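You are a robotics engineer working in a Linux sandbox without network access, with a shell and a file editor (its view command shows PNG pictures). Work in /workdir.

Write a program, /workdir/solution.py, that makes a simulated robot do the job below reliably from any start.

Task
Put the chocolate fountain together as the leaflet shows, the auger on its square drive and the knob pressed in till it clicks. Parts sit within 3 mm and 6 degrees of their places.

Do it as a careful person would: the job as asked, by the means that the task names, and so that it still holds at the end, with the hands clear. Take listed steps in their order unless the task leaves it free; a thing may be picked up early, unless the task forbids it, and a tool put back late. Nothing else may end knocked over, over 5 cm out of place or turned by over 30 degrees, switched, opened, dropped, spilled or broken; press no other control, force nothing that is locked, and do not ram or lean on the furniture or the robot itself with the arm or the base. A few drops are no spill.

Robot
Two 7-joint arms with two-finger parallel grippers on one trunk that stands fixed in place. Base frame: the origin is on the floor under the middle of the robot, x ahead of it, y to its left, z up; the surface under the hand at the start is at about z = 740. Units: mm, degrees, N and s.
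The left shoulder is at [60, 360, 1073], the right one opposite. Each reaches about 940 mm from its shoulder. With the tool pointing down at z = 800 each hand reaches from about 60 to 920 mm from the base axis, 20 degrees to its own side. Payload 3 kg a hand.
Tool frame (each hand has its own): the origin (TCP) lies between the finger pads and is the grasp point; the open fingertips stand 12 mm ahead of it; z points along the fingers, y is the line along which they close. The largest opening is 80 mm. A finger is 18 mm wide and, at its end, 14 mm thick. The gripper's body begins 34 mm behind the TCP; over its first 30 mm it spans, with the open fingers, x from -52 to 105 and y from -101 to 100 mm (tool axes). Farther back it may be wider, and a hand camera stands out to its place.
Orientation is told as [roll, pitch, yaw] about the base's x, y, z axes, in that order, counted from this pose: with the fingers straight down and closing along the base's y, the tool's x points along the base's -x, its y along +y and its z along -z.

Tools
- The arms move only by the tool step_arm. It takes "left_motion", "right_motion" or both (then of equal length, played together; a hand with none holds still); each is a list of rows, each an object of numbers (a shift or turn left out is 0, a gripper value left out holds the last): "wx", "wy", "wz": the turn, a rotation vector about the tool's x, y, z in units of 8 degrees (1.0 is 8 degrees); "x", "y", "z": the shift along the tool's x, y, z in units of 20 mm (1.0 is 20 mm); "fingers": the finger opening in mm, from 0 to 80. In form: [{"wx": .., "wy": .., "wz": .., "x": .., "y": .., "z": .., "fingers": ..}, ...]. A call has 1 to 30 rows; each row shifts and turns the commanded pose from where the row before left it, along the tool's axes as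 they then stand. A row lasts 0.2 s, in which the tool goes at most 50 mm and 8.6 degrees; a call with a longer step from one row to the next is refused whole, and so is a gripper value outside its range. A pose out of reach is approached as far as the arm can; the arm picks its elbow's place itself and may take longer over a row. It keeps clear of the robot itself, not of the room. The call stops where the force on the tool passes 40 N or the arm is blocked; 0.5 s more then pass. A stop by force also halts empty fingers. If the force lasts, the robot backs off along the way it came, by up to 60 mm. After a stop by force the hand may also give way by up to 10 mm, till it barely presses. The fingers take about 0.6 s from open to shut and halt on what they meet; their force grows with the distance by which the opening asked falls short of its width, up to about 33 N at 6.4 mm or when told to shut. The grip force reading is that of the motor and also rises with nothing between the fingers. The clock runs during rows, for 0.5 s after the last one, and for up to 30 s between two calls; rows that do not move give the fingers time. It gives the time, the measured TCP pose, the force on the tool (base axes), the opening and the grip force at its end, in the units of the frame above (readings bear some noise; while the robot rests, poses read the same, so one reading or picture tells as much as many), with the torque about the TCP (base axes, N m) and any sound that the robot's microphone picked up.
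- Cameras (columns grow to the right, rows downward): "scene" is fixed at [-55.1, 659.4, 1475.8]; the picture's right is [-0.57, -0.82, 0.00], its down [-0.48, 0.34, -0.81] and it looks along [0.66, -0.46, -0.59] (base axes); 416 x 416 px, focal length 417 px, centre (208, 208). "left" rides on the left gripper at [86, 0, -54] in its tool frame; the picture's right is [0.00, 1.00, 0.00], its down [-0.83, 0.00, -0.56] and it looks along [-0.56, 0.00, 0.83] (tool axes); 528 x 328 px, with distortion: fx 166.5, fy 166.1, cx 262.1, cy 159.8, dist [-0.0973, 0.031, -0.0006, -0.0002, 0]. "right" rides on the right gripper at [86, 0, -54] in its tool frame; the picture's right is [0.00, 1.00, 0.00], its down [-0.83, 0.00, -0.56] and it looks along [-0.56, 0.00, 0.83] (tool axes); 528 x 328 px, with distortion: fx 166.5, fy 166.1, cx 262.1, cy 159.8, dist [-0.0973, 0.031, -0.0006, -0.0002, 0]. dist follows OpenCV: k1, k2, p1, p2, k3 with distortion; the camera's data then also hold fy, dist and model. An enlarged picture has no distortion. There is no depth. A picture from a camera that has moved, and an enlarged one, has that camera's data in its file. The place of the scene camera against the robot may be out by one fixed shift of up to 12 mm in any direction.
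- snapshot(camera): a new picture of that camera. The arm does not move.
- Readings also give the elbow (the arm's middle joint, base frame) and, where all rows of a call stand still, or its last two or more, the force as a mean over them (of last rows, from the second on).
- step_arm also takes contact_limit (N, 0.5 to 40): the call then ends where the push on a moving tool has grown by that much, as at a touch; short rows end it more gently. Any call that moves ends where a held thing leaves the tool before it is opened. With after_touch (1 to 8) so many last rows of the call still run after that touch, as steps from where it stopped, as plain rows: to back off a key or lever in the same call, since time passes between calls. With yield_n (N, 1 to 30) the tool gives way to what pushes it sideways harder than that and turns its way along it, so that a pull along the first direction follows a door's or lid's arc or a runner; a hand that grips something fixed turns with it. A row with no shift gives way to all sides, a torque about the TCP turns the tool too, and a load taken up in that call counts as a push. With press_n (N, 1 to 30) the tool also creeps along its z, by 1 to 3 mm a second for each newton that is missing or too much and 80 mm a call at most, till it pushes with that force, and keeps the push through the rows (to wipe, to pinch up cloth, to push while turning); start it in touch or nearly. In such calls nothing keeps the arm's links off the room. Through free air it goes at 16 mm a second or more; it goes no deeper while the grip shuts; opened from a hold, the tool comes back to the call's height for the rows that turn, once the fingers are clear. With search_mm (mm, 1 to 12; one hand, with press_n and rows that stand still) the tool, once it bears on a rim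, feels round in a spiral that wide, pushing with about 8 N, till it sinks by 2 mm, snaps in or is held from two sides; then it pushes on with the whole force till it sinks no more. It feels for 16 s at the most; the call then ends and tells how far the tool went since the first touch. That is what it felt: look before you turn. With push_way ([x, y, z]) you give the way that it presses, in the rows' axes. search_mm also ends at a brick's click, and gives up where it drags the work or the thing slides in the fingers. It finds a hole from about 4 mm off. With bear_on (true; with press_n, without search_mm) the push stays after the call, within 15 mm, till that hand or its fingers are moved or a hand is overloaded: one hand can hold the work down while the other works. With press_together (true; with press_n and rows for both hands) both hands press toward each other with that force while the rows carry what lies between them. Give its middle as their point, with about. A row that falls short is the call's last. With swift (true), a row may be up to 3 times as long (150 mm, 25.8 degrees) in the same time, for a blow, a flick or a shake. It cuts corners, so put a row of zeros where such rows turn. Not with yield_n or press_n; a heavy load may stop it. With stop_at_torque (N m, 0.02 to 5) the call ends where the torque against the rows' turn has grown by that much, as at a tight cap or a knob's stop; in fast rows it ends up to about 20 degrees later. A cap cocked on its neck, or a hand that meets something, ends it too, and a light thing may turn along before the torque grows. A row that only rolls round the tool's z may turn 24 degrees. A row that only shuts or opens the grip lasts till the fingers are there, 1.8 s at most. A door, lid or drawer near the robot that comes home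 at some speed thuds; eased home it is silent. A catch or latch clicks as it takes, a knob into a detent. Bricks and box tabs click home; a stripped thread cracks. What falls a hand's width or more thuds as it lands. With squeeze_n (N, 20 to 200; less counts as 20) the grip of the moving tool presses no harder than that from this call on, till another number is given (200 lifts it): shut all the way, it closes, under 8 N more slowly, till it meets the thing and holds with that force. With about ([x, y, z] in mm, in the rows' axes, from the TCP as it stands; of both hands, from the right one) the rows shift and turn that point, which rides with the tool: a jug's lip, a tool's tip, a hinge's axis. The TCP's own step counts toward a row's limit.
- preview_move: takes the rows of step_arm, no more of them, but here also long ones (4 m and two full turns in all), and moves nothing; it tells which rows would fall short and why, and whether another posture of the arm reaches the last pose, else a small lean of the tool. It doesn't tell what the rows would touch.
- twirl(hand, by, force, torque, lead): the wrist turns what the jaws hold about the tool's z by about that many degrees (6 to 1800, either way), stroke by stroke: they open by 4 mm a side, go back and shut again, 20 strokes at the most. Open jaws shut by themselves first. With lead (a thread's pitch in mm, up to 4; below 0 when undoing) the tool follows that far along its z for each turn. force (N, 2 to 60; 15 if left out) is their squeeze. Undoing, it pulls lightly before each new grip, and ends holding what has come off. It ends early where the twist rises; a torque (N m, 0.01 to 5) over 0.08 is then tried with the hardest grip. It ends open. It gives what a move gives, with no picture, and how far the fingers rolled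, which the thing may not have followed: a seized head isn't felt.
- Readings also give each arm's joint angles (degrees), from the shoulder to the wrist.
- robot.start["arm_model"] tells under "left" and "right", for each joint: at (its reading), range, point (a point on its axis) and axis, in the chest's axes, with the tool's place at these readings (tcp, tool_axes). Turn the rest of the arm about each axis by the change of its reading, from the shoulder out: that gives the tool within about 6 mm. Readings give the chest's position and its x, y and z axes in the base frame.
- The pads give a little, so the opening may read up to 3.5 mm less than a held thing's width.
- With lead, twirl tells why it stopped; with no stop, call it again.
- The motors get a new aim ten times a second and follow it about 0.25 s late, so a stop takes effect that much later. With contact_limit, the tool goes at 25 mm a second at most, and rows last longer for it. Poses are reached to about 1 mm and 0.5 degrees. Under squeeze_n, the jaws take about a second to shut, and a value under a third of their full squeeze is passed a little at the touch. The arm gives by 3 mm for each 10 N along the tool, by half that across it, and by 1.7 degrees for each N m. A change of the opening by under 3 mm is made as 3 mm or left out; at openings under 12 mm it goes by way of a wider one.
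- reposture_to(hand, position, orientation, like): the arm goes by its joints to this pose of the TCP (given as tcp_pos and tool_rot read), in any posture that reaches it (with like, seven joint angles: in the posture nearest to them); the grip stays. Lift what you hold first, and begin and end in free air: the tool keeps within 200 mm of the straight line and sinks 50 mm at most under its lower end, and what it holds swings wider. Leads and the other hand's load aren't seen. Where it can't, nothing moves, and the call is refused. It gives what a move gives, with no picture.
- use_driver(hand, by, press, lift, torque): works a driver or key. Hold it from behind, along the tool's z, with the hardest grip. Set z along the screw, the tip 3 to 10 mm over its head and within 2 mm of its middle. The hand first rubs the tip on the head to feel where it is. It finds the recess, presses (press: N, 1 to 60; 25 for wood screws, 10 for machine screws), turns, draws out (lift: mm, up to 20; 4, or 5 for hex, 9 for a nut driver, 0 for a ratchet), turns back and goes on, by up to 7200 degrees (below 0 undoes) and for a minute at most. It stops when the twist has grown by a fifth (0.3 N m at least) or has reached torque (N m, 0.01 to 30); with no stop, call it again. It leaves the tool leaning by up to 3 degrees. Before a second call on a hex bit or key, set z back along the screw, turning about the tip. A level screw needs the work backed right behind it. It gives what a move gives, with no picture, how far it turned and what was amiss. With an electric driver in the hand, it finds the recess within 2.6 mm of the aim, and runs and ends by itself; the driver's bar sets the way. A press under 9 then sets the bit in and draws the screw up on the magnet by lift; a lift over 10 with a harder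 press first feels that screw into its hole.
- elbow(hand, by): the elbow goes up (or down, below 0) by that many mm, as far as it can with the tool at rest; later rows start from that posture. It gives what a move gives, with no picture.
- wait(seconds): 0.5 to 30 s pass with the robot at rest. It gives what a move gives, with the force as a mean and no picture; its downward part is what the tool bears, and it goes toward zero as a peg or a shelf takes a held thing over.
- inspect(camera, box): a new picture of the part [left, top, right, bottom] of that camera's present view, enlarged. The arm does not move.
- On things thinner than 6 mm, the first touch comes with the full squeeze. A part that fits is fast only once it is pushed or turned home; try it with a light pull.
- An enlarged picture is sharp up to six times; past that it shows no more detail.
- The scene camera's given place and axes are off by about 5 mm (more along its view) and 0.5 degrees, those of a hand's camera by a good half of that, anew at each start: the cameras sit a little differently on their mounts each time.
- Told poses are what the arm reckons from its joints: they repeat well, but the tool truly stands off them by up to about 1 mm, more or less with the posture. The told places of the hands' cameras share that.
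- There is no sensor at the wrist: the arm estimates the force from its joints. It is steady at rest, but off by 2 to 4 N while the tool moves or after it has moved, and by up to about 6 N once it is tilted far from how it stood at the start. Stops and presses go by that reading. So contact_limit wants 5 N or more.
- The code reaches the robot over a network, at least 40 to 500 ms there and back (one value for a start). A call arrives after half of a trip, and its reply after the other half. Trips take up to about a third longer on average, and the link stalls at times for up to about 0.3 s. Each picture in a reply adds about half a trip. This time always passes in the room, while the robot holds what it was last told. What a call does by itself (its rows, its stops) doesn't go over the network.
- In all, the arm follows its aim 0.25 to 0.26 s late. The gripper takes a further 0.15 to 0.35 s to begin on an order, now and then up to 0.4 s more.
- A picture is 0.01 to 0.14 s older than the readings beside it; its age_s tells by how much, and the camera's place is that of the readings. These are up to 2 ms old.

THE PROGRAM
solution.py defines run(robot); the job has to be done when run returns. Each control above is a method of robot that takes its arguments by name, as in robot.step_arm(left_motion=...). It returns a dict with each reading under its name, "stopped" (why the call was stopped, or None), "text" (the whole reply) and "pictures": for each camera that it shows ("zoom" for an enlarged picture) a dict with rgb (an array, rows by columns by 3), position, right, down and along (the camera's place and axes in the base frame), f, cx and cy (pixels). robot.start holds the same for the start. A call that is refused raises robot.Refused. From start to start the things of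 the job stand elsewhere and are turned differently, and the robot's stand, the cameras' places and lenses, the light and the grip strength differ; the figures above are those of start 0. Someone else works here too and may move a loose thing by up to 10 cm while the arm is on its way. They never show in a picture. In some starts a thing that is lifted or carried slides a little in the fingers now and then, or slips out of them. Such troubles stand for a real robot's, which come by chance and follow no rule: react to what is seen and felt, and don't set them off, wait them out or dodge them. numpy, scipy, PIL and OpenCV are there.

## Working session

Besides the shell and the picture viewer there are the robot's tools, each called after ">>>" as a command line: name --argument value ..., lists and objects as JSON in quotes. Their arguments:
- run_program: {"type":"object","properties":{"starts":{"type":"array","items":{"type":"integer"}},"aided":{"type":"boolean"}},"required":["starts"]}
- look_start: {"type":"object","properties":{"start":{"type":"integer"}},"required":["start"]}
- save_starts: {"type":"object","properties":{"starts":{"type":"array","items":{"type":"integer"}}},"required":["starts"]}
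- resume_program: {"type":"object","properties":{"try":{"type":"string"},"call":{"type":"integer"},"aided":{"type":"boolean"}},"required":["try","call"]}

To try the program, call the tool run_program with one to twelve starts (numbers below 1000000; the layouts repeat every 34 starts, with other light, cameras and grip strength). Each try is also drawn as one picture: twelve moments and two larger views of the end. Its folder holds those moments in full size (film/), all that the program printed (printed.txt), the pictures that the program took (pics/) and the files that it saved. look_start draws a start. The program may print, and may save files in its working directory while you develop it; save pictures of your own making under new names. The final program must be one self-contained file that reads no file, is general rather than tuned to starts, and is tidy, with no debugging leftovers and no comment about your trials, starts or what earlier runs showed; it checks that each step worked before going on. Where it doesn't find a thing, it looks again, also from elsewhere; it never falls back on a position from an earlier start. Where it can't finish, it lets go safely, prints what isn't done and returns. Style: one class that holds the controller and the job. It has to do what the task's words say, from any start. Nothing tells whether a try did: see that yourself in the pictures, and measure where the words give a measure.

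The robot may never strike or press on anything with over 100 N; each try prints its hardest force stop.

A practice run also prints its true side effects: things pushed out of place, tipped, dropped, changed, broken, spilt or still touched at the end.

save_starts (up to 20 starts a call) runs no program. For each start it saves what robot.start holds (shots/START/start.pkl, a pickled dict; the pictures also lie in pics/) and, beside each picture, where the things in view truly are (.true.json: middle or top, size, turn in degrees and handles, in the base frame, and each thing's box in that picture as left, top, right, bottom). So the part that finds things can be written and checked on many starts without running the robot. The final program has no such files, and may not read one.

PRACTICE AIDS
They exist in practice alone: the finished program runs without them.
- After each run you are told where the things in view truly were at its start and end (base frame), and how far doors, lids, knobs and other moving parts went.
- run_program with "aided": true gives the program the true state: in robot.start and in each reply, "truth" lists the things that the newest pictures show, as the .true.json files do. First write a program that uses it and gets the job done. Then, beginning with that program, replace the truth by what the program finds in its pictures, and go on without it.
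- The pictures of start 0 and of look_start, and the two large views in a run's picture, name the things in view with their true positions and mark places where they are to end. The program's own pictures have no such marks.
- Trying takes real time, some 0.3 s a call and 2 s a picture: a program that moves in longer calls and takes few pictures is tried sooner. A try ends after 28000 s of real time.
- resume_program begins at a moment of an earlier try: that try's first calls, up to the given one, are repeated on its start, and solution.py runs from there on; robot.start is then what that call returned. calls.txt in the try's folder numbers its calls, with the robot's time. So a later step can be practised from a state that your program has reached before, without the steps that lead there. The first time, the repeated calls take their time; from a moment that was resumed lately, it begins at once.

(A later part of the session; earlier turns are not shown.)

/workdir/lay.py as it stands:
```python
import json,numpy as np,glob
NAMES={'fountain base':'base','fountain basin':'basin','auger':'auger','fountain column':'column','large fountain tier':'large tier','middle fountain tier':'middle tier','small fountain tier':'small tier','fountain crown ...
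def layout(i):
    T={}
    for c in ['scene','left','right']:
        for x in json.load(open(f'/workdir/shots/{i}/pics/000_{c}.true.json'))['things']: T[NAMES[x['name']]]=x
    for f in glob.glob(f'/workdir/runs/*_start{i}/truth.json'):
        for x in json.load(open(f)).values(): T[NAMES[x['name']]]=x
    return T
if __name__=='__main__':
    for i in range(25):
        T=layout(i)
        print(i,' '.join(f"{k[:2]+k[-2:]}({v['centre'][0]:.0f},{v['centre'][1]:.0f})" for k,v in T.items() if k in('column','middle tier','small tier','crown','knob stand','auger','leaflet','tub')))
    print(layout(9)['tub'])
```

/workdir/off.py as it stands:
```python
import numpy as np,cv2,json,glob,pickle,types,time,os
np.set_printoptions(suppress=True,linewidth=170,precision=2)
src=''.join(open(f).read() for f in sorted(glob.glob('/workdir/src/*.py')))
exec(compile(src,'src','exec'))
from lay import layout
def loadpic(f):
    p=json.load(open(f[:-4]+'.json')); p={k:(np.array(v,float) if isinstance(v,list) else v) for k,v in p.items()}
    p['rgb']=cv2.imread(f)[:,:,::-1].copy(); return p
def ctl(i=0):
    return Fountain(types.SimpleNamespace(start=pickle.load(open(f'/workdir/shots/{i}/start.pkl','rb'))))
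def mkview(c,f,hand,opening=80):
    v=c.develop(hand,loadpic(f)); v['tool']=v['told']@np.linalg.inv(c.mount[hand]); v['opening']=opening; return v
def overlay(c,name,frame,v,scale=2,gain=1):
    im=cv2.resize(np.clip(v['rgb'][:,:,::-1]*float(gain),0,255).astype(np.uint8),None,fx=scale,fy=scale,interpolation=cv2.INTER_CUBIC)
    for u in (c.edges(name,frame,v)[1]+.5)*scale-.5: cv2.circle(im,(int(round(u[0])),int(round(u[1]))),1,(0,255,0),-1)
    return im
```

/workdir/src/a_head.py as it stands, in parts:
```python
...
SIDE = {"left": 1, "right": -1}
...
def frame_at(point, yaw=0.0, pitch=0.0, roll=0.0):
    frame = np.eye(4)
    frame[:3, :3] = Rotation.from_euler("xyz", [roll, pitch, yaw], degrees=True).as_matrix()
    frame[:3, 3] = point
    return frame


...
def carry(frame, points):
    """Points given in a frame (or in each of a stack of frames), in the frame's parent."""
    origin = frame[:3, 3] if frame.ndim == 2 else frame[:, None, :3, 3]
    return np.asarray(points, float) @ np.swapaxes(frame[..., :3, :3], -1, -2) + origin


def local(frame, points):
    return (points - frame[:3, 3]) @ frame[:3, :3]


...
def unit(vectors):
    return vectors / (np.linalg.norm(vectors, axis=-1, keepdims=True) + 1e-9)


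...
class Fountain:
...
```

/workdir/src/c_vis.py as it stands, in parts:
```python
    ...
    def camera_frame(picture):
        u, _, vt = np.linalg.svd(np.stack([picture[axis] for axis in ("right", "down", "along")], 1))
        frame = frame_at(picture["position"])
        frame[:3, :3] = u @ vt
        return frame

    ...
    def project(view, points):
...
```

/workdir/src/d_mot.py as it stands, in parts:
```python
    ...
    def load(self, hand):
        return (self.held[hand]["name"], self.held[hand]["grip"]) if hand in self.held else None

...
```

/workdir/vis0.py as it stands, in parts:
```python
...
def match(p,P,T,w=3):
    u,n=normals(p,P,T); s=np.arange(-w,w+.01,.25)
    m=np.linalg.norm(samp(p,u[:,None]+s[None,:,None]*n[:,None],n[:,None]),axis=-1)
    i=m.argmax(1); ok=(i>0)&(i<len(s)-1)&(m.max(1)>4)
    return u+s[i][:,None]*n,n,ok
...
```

```bash
cd /workdir && cat > elb2.py <<'EOF'
import re,sys,numpy as np
last=None
for l in open(f'runs/{sys.argv[1]}/log.txt'):
    m=re.match(r'\s+#(\d+) t\d+ ([lr]) n\d+ \[([^\]]*)\] \[([^\]]*)\].* J \[([^\]]*)\] dE \[([^\]]*)\]',l)
    if m and m[2]==sys.argv[2]:
        p,r,j,d=[np.array(m[k].split(),float).round().astype(int) for k in (3,4,5,6)]
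        if last is None or abs(j-last)[:3].max()>9: print(m[1],*p,'|',*r[1:],'| J',*j,'| dE',*d); last=j
EOF
python3 elb2.py 025_start75 r; echo; python3 elb2.py 025_start74 l; grep -h "leant\|out of reach" runs/025_start89/log.txt | cut -c1-330
```

```text
16 640 -139 1050 | 12 0 | J 14 21 7 92 2 79 20 | dE 3 -8 0
23 641 -400 1049 | 12 0 | J -1 14 -2 101 0 77 -4 | dE 0 2 -1
27 646 42 985 | 0 -35 | J 30 33 6 84 -3 63 72 | dE 7 -9 -1
29 646 37 853 | 0 -36 | J 30 43 5 88 -4 50 73 | dE 6 -10 -1
31 645 39 854 | 0 44 | J 19 45 19 88 -17 50 -1 | dE 27 -40 -6
33 647 41 988 | 0 94 | J 12 37 30 83 -19 66 -49 | dE 34 -47 -10
35 647 40 853 | 0 134 | J 9 49 32 86 -30 54 -84 | dE 45 -68 -18
37 646 41 888 | 0 -156 | J 0 51 45 85 -39 61 -150 | dE 62 -90 -34
40 491 -214 983 | -1 102 | J -29 -13 48 143 14 47 -94 | dE -16 52 -5
41 341 -471 1080 | 0 0 | J -53 -52 27 157 22 73 -42 | dE 68 122 -26
123 760 -111 957 | 0 15 | J -11 53 48 71 -38 72 22 | dE 34 -85 -32
132 700 -53 1142 | 0 30 | J -7 42 55 63 -33 91 10 | dE 41 -63 -24
145 340 -471 1080 | 0 0 | J -143 70 134 154 -42 88 19 | dE -23 -278 -113
168 803 -229 838 | 0 15 | J -21 68 52 68 -52 67 16 | dE 15 -104 -49
170 802 -228 1020 | 0 15 | J -21 57 59 61 -46 84 12 | dE 24 -85 -40
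173 736 -288 838 | 0 0 | J -37 57 54 93 -53 59 34 | dE 10 -150 -61
182 736 -289 1041 | 0 0 | J -42 44 67 87 -41 76 28 | dE 26 -129 -49
183 700 -54 1042 | 0 30 | J -17 51 67 77 -46 82 18 | dE 66 -106 -55
195 871 -32 841 | -33 15 | J 0 78 46 51 -70 37 35 | dE 21 -63 -33
204 868 -32 1043 | -33 15 | J -4 62 54 54 -63 52 30 | dE 33 -66 -36
205 681 38 1043 | -32 90 | J -27 68 83 88 -48 58 -38 | dE 104 -162 -128
215 340 -470 1081 | 0 0 | J -140 72 134 154 -44 91 21 | dE -17 -291 -125
254 430 16 821 | 45 122 | J 11 47 52 113 -72 89 -21 | dE 121 -83 -49
264 433 16 1066 | 0 122 | J -42 40 100 120 -41 73 -47 | dE 150 -115 -69
265 622 61 1065 | -45 90 | J -34 62 83 105 -36 38 -40 | dE 125 -183 -132
274 646 40 1051 | 0 89 | J -7 48 64 76 -43 81 -34 | dE 75 -88 -46
290 338 -470 1078 | 0 0 | J -144 70 135 155 -42 87 19 | dE -25 -275 -110

15 640 140 1050 | 12 0 | J 14 21 7 92 2 79 20 | dE 3 9 0
27 640 399 1049 | 12 0 | J -2 14 -2 101 0 77 -4 | dE 0 -2 0
29 340 470 1080 | 0 0 | J -10 -47 -10 158 -8 70 -15 | dE -15 44 -3
45 694 -57 989 | 0 36 | J 22 46 19 64 -14 72 76 | dE 17 25 -4
49 690 -61 853 | 0 -44 | J 15 57 29 69 -28 61 3 | dE 33 51 -14
51 694 -58 988 | 0 -94 | J 11 51 39 62 -30 76 -48 | dE 36 50 -18
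53 693 -58 853 | 0 -133 | J 8 62 41 67 -40 65 -83 | dE 45 70 -29
55 694 -58 887 | 0 156 | J 3 63 51 67 -47 70 -151 | dE 54 82 -42
58 516 205 985 | 0 -102 | J -49 -12 67 138 15 48 -94 | dE -18 -58 -6
59 341 470 1080 | 0 0 | J -62 -57 34 156 29 77 -48 | dE 95 -157 -45
81 843 14 954 | -33 0 | J -120 -72 117 63 57 43 7 | dE -51 -105 -66
92 692 -56 968 | -33 -80 | J -118 -43 138 88 70 54 -89 | dE -41 -78 -23
104 340 469 1080 | 0 0 | J -57 -55 30 157 26 75 -45 | dE 80 -140 -34
194 828 207 832 | -12 -45 | J -18 65 43 70 -40 49 -18 | dE 13 98 -35
203 826 207 1012 | -12 -45 | J -20 52 50 67 -34 65 -20 | dE 21 86 -31
204 725 -49 1013 | -12 -30 | J 3 48 45 70 -37 63 18 | dE 46 67 -25
214 754 143 1026 | -6 -57 | J -20 44 53 79 -33 69 -24 | dE 35 94 -31
215 818 344 822 | 0 -84 | J -25 66 44 66 -45 64 -64 | dE -1 89 -34
223 720 160 807 | 0 -21 | J -14 53 37 91 -39 50 18 | dE 27 102 -29
229 727 176 822 | 45 70 | J -25 62 42 82 8 60 69 | dE 3 108 -33
240 734 175 1066 | 0 71 | J -7 31 30 80 -16 73 95 | dE 15 45 -6
241 714 62 1064 | -23 -9 | J -11 26 42 98 -34 44 36 | dE 32 62 -11
242 692 -52 1065 | -45 -90 | J -26 63 78 89 -28 46 -51 | dE 91 155 -105
247 693 -48 1002 | -55 -89 | J -30 73 77 94 -27 34 -58 | dE 86 184 -142
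252 694 -58 1051 | 0 -89 | J 8 54 51 54 -39 86 -42 | dE 41 50 -25
276 694 -42 1050 | -15 -89 | J -9 51 62 74 -34 68 -42 | dE 65 94 -45
300 694 -30 1044 | -30 -90 | J -22 53 69 86 -28 53 -47 | dE 76 132 -69
302 694 -57 1051 | 0 -119 | J 7 55 55 54 -43 88 -71 | dE 44 52 -29
322 680 -54 1050 | 15 166 | J -11 50 68 81 -57 68 -133 | dE 87 102 -58
324 510 208 1065 | 8 -97 | J -88 27 116 130 -34 70 -52 | dE 58 118 -29
325 340 470 1080 | 0 0 | J -144 69 135 155 -41 87 18 | dE -24 273 -108
   #207 t325 r n9 [794.9  38.1 768.9] [  0.1 -23.9  30.2] F [0.5 0.4 1.8] w 74.0 J [  3  80  45  56 -63  38  22] dE [ 31 -78 -39] {'contact_limit': 8}  the right forearm leant on something, up to 9 N
```

```bash
cd /workdir && cp solution.py /tmp/sol_025.py && cat > solution.py <<'EOF'
import pickle, numpy as np
def run(robot):
    out = []
    def note(tag, r):
        print(tag, r['clock'], *[(r[h + '_tcp_pos'], r[h + '_joint angles'], r[h + '_elbow']) for h in (tag.split()[0],)], r.get('stopped'), [l for l in r['text'].split('\n') if not l.startswith(('left_', 'right_', 'chest', 'clock', 'stops'))])
        return r
    def shot(r, cams=('scene',)):
        for c in cams: out.append(({k: v for k, v in r.items() if k != 'pictures'}, robot.snapshot(camera=c)['pictures'][c]))
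    r = note('right start', robot.start)
    r = note('left elbow', robot.elbow(hand='left', by=300))
    r = note('left away', robot.reposture_to(hand='left', position=[250, 750, 950], orientation=[0, 0, 0], like=[-40, -20, 0, 140, 0, 60, -40]))
    shot(r)
    r = note('right elbow', robot.elbow(hand='right', by=300)); shot(r)
    r = note('right elbow', robot.elbow(hand='right', by=300))
    r = note('left back', robot.reposture_to(hand='left', position=[500, 400, 1150], orientation=[0, 0, 0], like=[0, -10, 0, 120, 0, 60, 0])); shot(r)
    pickle.dump(out, open('s.pkl', 'wb'))
EOF
```

```text
(no output)
```

>>> resume_program --try "025_start89" --call 207

```text
start 89: the program ran to its end; ended at 334 s after 8 calls; force stops 0; side effects: cf middle is still touched; cf basin does not stay where it was left; picture: runs/026_start89/film.png
truly, at the start (base frame, mm): fountain base middle [606.0, 65.0, 778.0], turned 14.0 degrees; fountain basin middle [610.0, 305.0, 757.0], turned -84.0 degrees; auger middle [783.0, 196.0, 837.0], turned -72.0 degrees; fountain column middle [865.0, -54.0, 824.0], turned 171.0 degrees; large fountain tier middle [579.0, -184.0, 756.0], turned 37.0 degrees; middle fountain tier middle [784.0, -222.0, 756.0], turned 88.0 degrees; small fountain tier middle [577.0, -417.0, 756.0], turned -2.0 degrees; fountain crown middle [797.0, 39.0, 753.0], turned 134.0 degrees; crown knob middle [764.0, 341.0, 751.0], turned 151.0 degrees; auger stand middle [783.0, 196.0, 761.0], turned -72.0 degrees; knob stand middle [765.0, 395.0, 750.0], turned -90.0 degrees; leaflet middle [954.0, 320.0, 873.0], turned -90.0 degrees
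truly, at the end (base frame, mm): fountain base middle [605.0, 70.0, 783.0], turned 14.0 degrees; fountain basin middle [604.0, 73.0, 812.0], turned -114.0 degrees; auger middle [605.0, 87.0, 874.0], turned -76.0 degrees; fountain column middle [606.0, 90.0, 884.0], turned -139.0 degrees; large fountain tier middle [605.0, 83.0, 857.0], turned 71.0 degrees; middle fountain tier middle [606.0, 93.0, 895.0], turned 125.0 degrees; small fountain tier middle [606.0, 101.0, 929.0], turned 118.0 degrees; fountain crown middle [798.0, 38.0, 753.0], turned 134.0 degrees; crown knob middle [764.0, 341.0, 751.0], turned 151.0 degrees; auger stand middle [783.0, 196.0, 761.0], turned -72.0 degrees; leaflet middle [954.0, 320.0, 873.0], turned -90.0 degrees; knob stand middle [765.0, 395.0, 750.0], turned -90.0 degrees
right start 325.2 ([794.9, 37.9, 769.0], [3.3, 80.4, 45.3, 56.3, -63.3, 38.4, 22.4], [377.2, -283.0, 1068.0]) None ["right joints allow a turn about the tool's z of: [100.0, -230.0]", 'the right forearm leant on something, up to 9 N']
left elbow 326.1 ([340.3, 470.1, 1080.3], [-33.9, -47.9, 11.0, 158.0, 8.8, 69.5, -29.5], [-81.0, 247.1, 1345.3]) None ['left hand out of reach, approached as far as the arm can: row 1']
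left away 328.0 ([249.8, 750.4, 950.0], [-48.3, -8.7, -16.1, 148.2, -3.2, 40.2, -61.7], [63.2, 398.0, 1397.0]) None []
right elbow 329.7 ([803.1, 31.3, 776.9], [13.5, 72.3, 22.7, 58.6, -33.5, 29.5, 12.9], [368.0, -252.8, 1096.9]) stopped (right hand): the arm was blocked (forearm on something outside); the commanded pose is now the measured one ['right hand out of reach, approached as far as the arm can: row 1', 'the right forearm leant on something, up to 45 N', 'hardest press of base, trunk or arm so far: 44 N', 'stopped (right hand): the arm was blocked (forearm on something outside); the commanded pose is now the measured one']
right elbow 330.9 ([803.9, 31.0, 780.4], [17.4, 70.4, 15.9, 59.6, -23.4, 27.6, 8.6], [363.1, -241.0, 1104.0]) None ['right hand out of reach, approached as far as the arm can: row 1', 'the right forearm leant on something, up to 21 N', 'hardest press of base, trunk or arm so far: 44 N']
left back 333.8 ([500.1, 400.7, 1149.5], [-8.9, -21.0, 3.1, 129.1, 1.3, 72.0, -6.3], [25.0, 350.0, 1398.0]) None ['the right forearm leant on something, up to 23 N', 'hardest press of base, trunk or arm so far: 44 N']
```

```bash
cd /workdir && cp /tmp/sol_025.py solution.py && cat > fk.py <<'EOF'
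from off import *
def fk(start,hand,q):
    M=start['arm_model'][hand]; T=np.eye(4); P=[];A=[]
    for at,p,a,x in zip(M['at'],np.array(M['point']),np.array(M['axis']),q):
        P.append(carry(T,p)+start['chest position']); A.append(T[:3,:3]@a)
        R=np.eye(4); R[:3,:3]=Rotation.from_rotvec(unit(a)*np.radians(x-at)).as_matrix(); T=T@frame_at(p)@R@frame_at(-p)
    return np.array(P),np.array(A),carry(T,M['tcp'])+start['chest position']
def draw(im,v,pts,rad,col,s):
    for p,r in zip(pts,rad):
        z=local(v['frame'],p)[2]
        if z>60:
            u=(Fountain.project(v,p)+.5)*s; cv2.circle(im,(int(u[0]),int(u[1])),int(r*v['f']/z*s),col,1)
if __name__=='__main__':
    S=pickle.load(open('shots/21/start.pkl','rb')); c=ctl(21); ims=[]
    for r,pic in pickle.load(open('runs/026_start89/s.pkl','rb')):
        v=dict(pic,frame=c.camera_frame(pic)); s=3
        im=cv2.resize(pic['rgb'][:,:,::-1],None,fx=s,fy=s,interpolation=cv2.INTER_CUBIC)
        for h in SIDE:
            P,A,t=fk(S,h,r[h+'_joint angles']); print(h,P[3:].round().tolist(),A[5].round(2),t.round(),r[h+'_tcp_pos'])
            draw(im,v,np.linspace(P[5],P[3],6),[68]*6,(0,255,0),s)
            draw(im,v,[P[5]+A[5]*k for k in (50,100,130)],[4]*3,(0,0,255),s)
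            draw(im,v,[P[5],P[6]],[4]*2,(255,0,0),s)
        ims.append(im)
    cv2.imwrite('/tmp/m.png',np.hstack([ims[0][:800,350:1150],ims[2][:800,:800]]))
EOF
python3 fk.py
```

```text
left [[63.0, 398.0, 1397.0], [207.0, 674.0, 1157.0], [207.0, 674.0, 1157.0], [250.0, 751.0, 1050.0]] [-0.88  0.47 -0.01] [250. 751. 950.] [249.8, 750.4, 950.0]
right [[377.0, -283.0, 1069.0], [675.0, -71.0, 926.0], [675.0, -71.0, 926.0], [760.0, 17.0, 861.0]] [-0.77  0.63 -0.15] [795.  38. 769.] [794.9, 38.2, 768.9]
left [[63.0, 398.0, 1398.0], [207.0, 673.0, 1157.0], [207.0, 673.0, 1157.0], [249.0, 750.0, 1050.0]] [-0.88  0.48 -0.  ] [250. 750. 950.] [249.6, 750.1, 950.4]
right [[368.0, -253.0, 1097.0], [670.0, -68.0, 929.0], [670.0, -68.0, 929.0], [767.0, 10.0, 867.0]] [-0.66  0.75 -0.09] [803.  31. 776.] [803.1, 31.3, 776.9]
left [[25.0, 350.0, 1398.0], [413.0, 392.0, 1357.0], [413.0, 392.0, 1357.0], [500.0, 401.0, 1249.0]] [-0.11  0.99 -0.  ] [ 500.  401. 1149.] [500.1, 400.7, 1149.5]
right [[363.0, -241.0, 1104.0], [667.0, -62.0, 931.0], [667.0, -62.0, 931.0], [768.0, 11.0, 871.0]] [-0.61  0.79 -0.06] [804.  32. 780.] [804.1, 31.3, 780.3]
```

View /tmp/m.png

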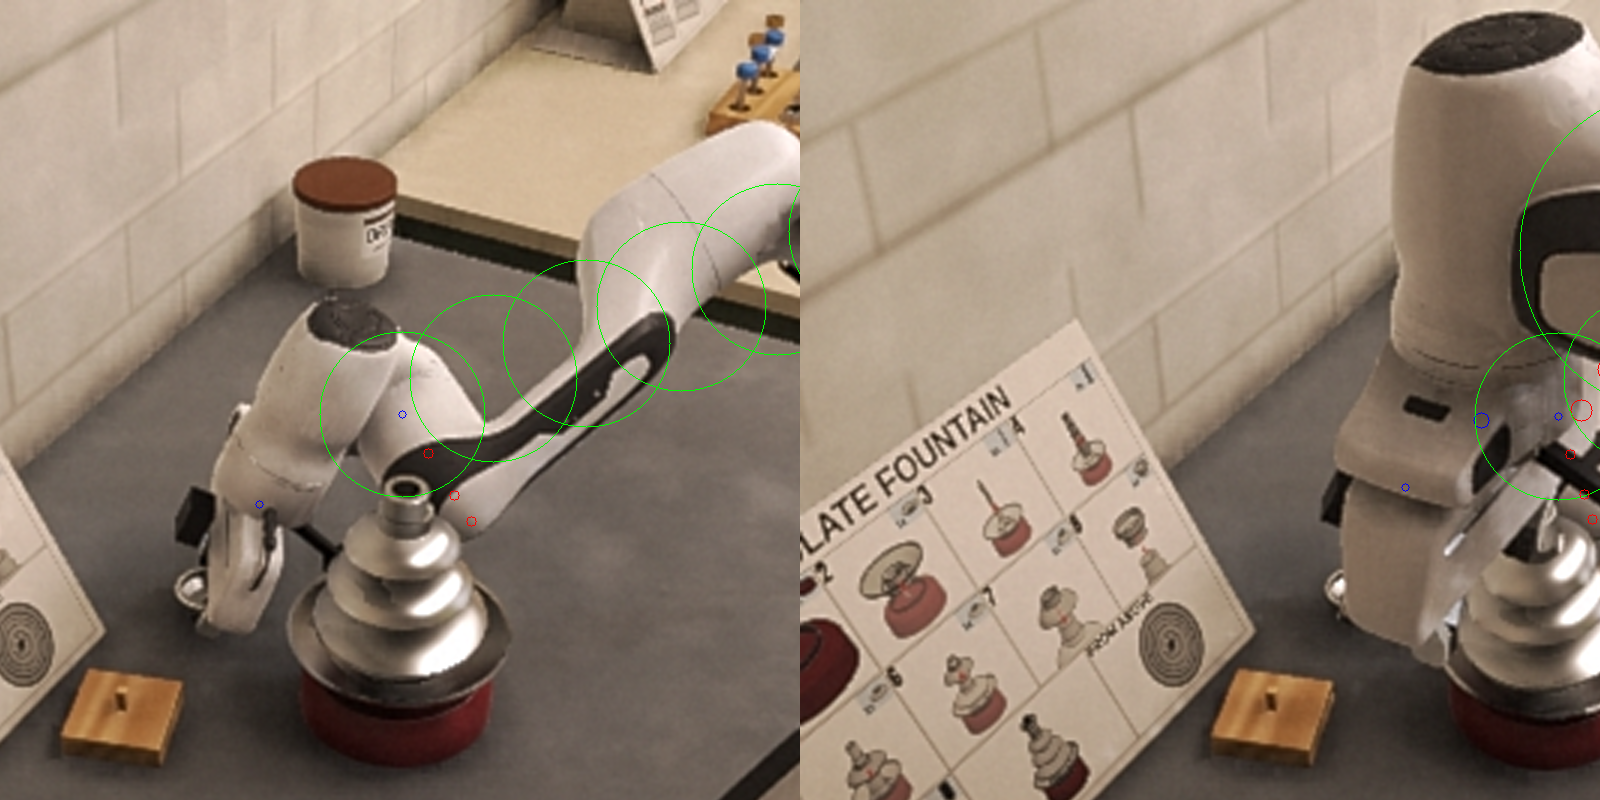

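```bash
cd /workdir && ls runs/025_start73/pics | grep -v json | grep -v zoom | tr '\n' ' '; grep -h "crown" runs/022_*/printed.txt | head; grep -l "EMU crown" runs/022*/log.txt; python3 - <<'EOF'
import cv2,numpy as np,glob
fs=[f for f in sorted(glob.glob('/workdir/runs/025_start73/pics/*.png')) if 'zoom' not in f][-18:]
print(fs[:4])
ims=[cv2.imread(f)[::-1,::-1] for f in fs[:4]]
cv2.imwrite('/tmp/m.png',cv2.resize(np.vstack([np.hstack(ims[:2]),np.hstack(ims[2:])]),None,fx=1.4,fy=1.4,interpolation=cv2.INTER_CUBIC))
EOF
```

```text
000_left.png 000_right.png 000_scene.png 002_right.png 017_left.png 029_right.png 034_left.png 228_right.png 293_right.png 301_left.png 306_right.png 312_right.png 321_left.png 330_right.png 336_left.png 343_right.png 350_left.png 357_right.png 360_left.png 362_right.png 373_left.png 383_right.png 391_left.png 401_right.png 409_left.png 413_right.png 418_left.png 428_right.png EMU crown d207 up155
Trouble: the crown slipped out of the fingers
Trouble: can't find the crown
Trouble: can't find the crown
Trouble: can't find the crown
Trouble: can't find the crown
Trouble: can't find the crown
Trouble: can't find the crown
Trouble: can't find the crown
Trouble: can't find the crown
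runs/022_start19/log.txt
['/workdir/runs/025_start73/pics/306_right.png', '/workdir/runs/025_start73/pics/312_right.png', '/workdir/runs/025_start73/pics/321_left.png', '/workdir/runs/025_start73/pics/330_right.png']
```

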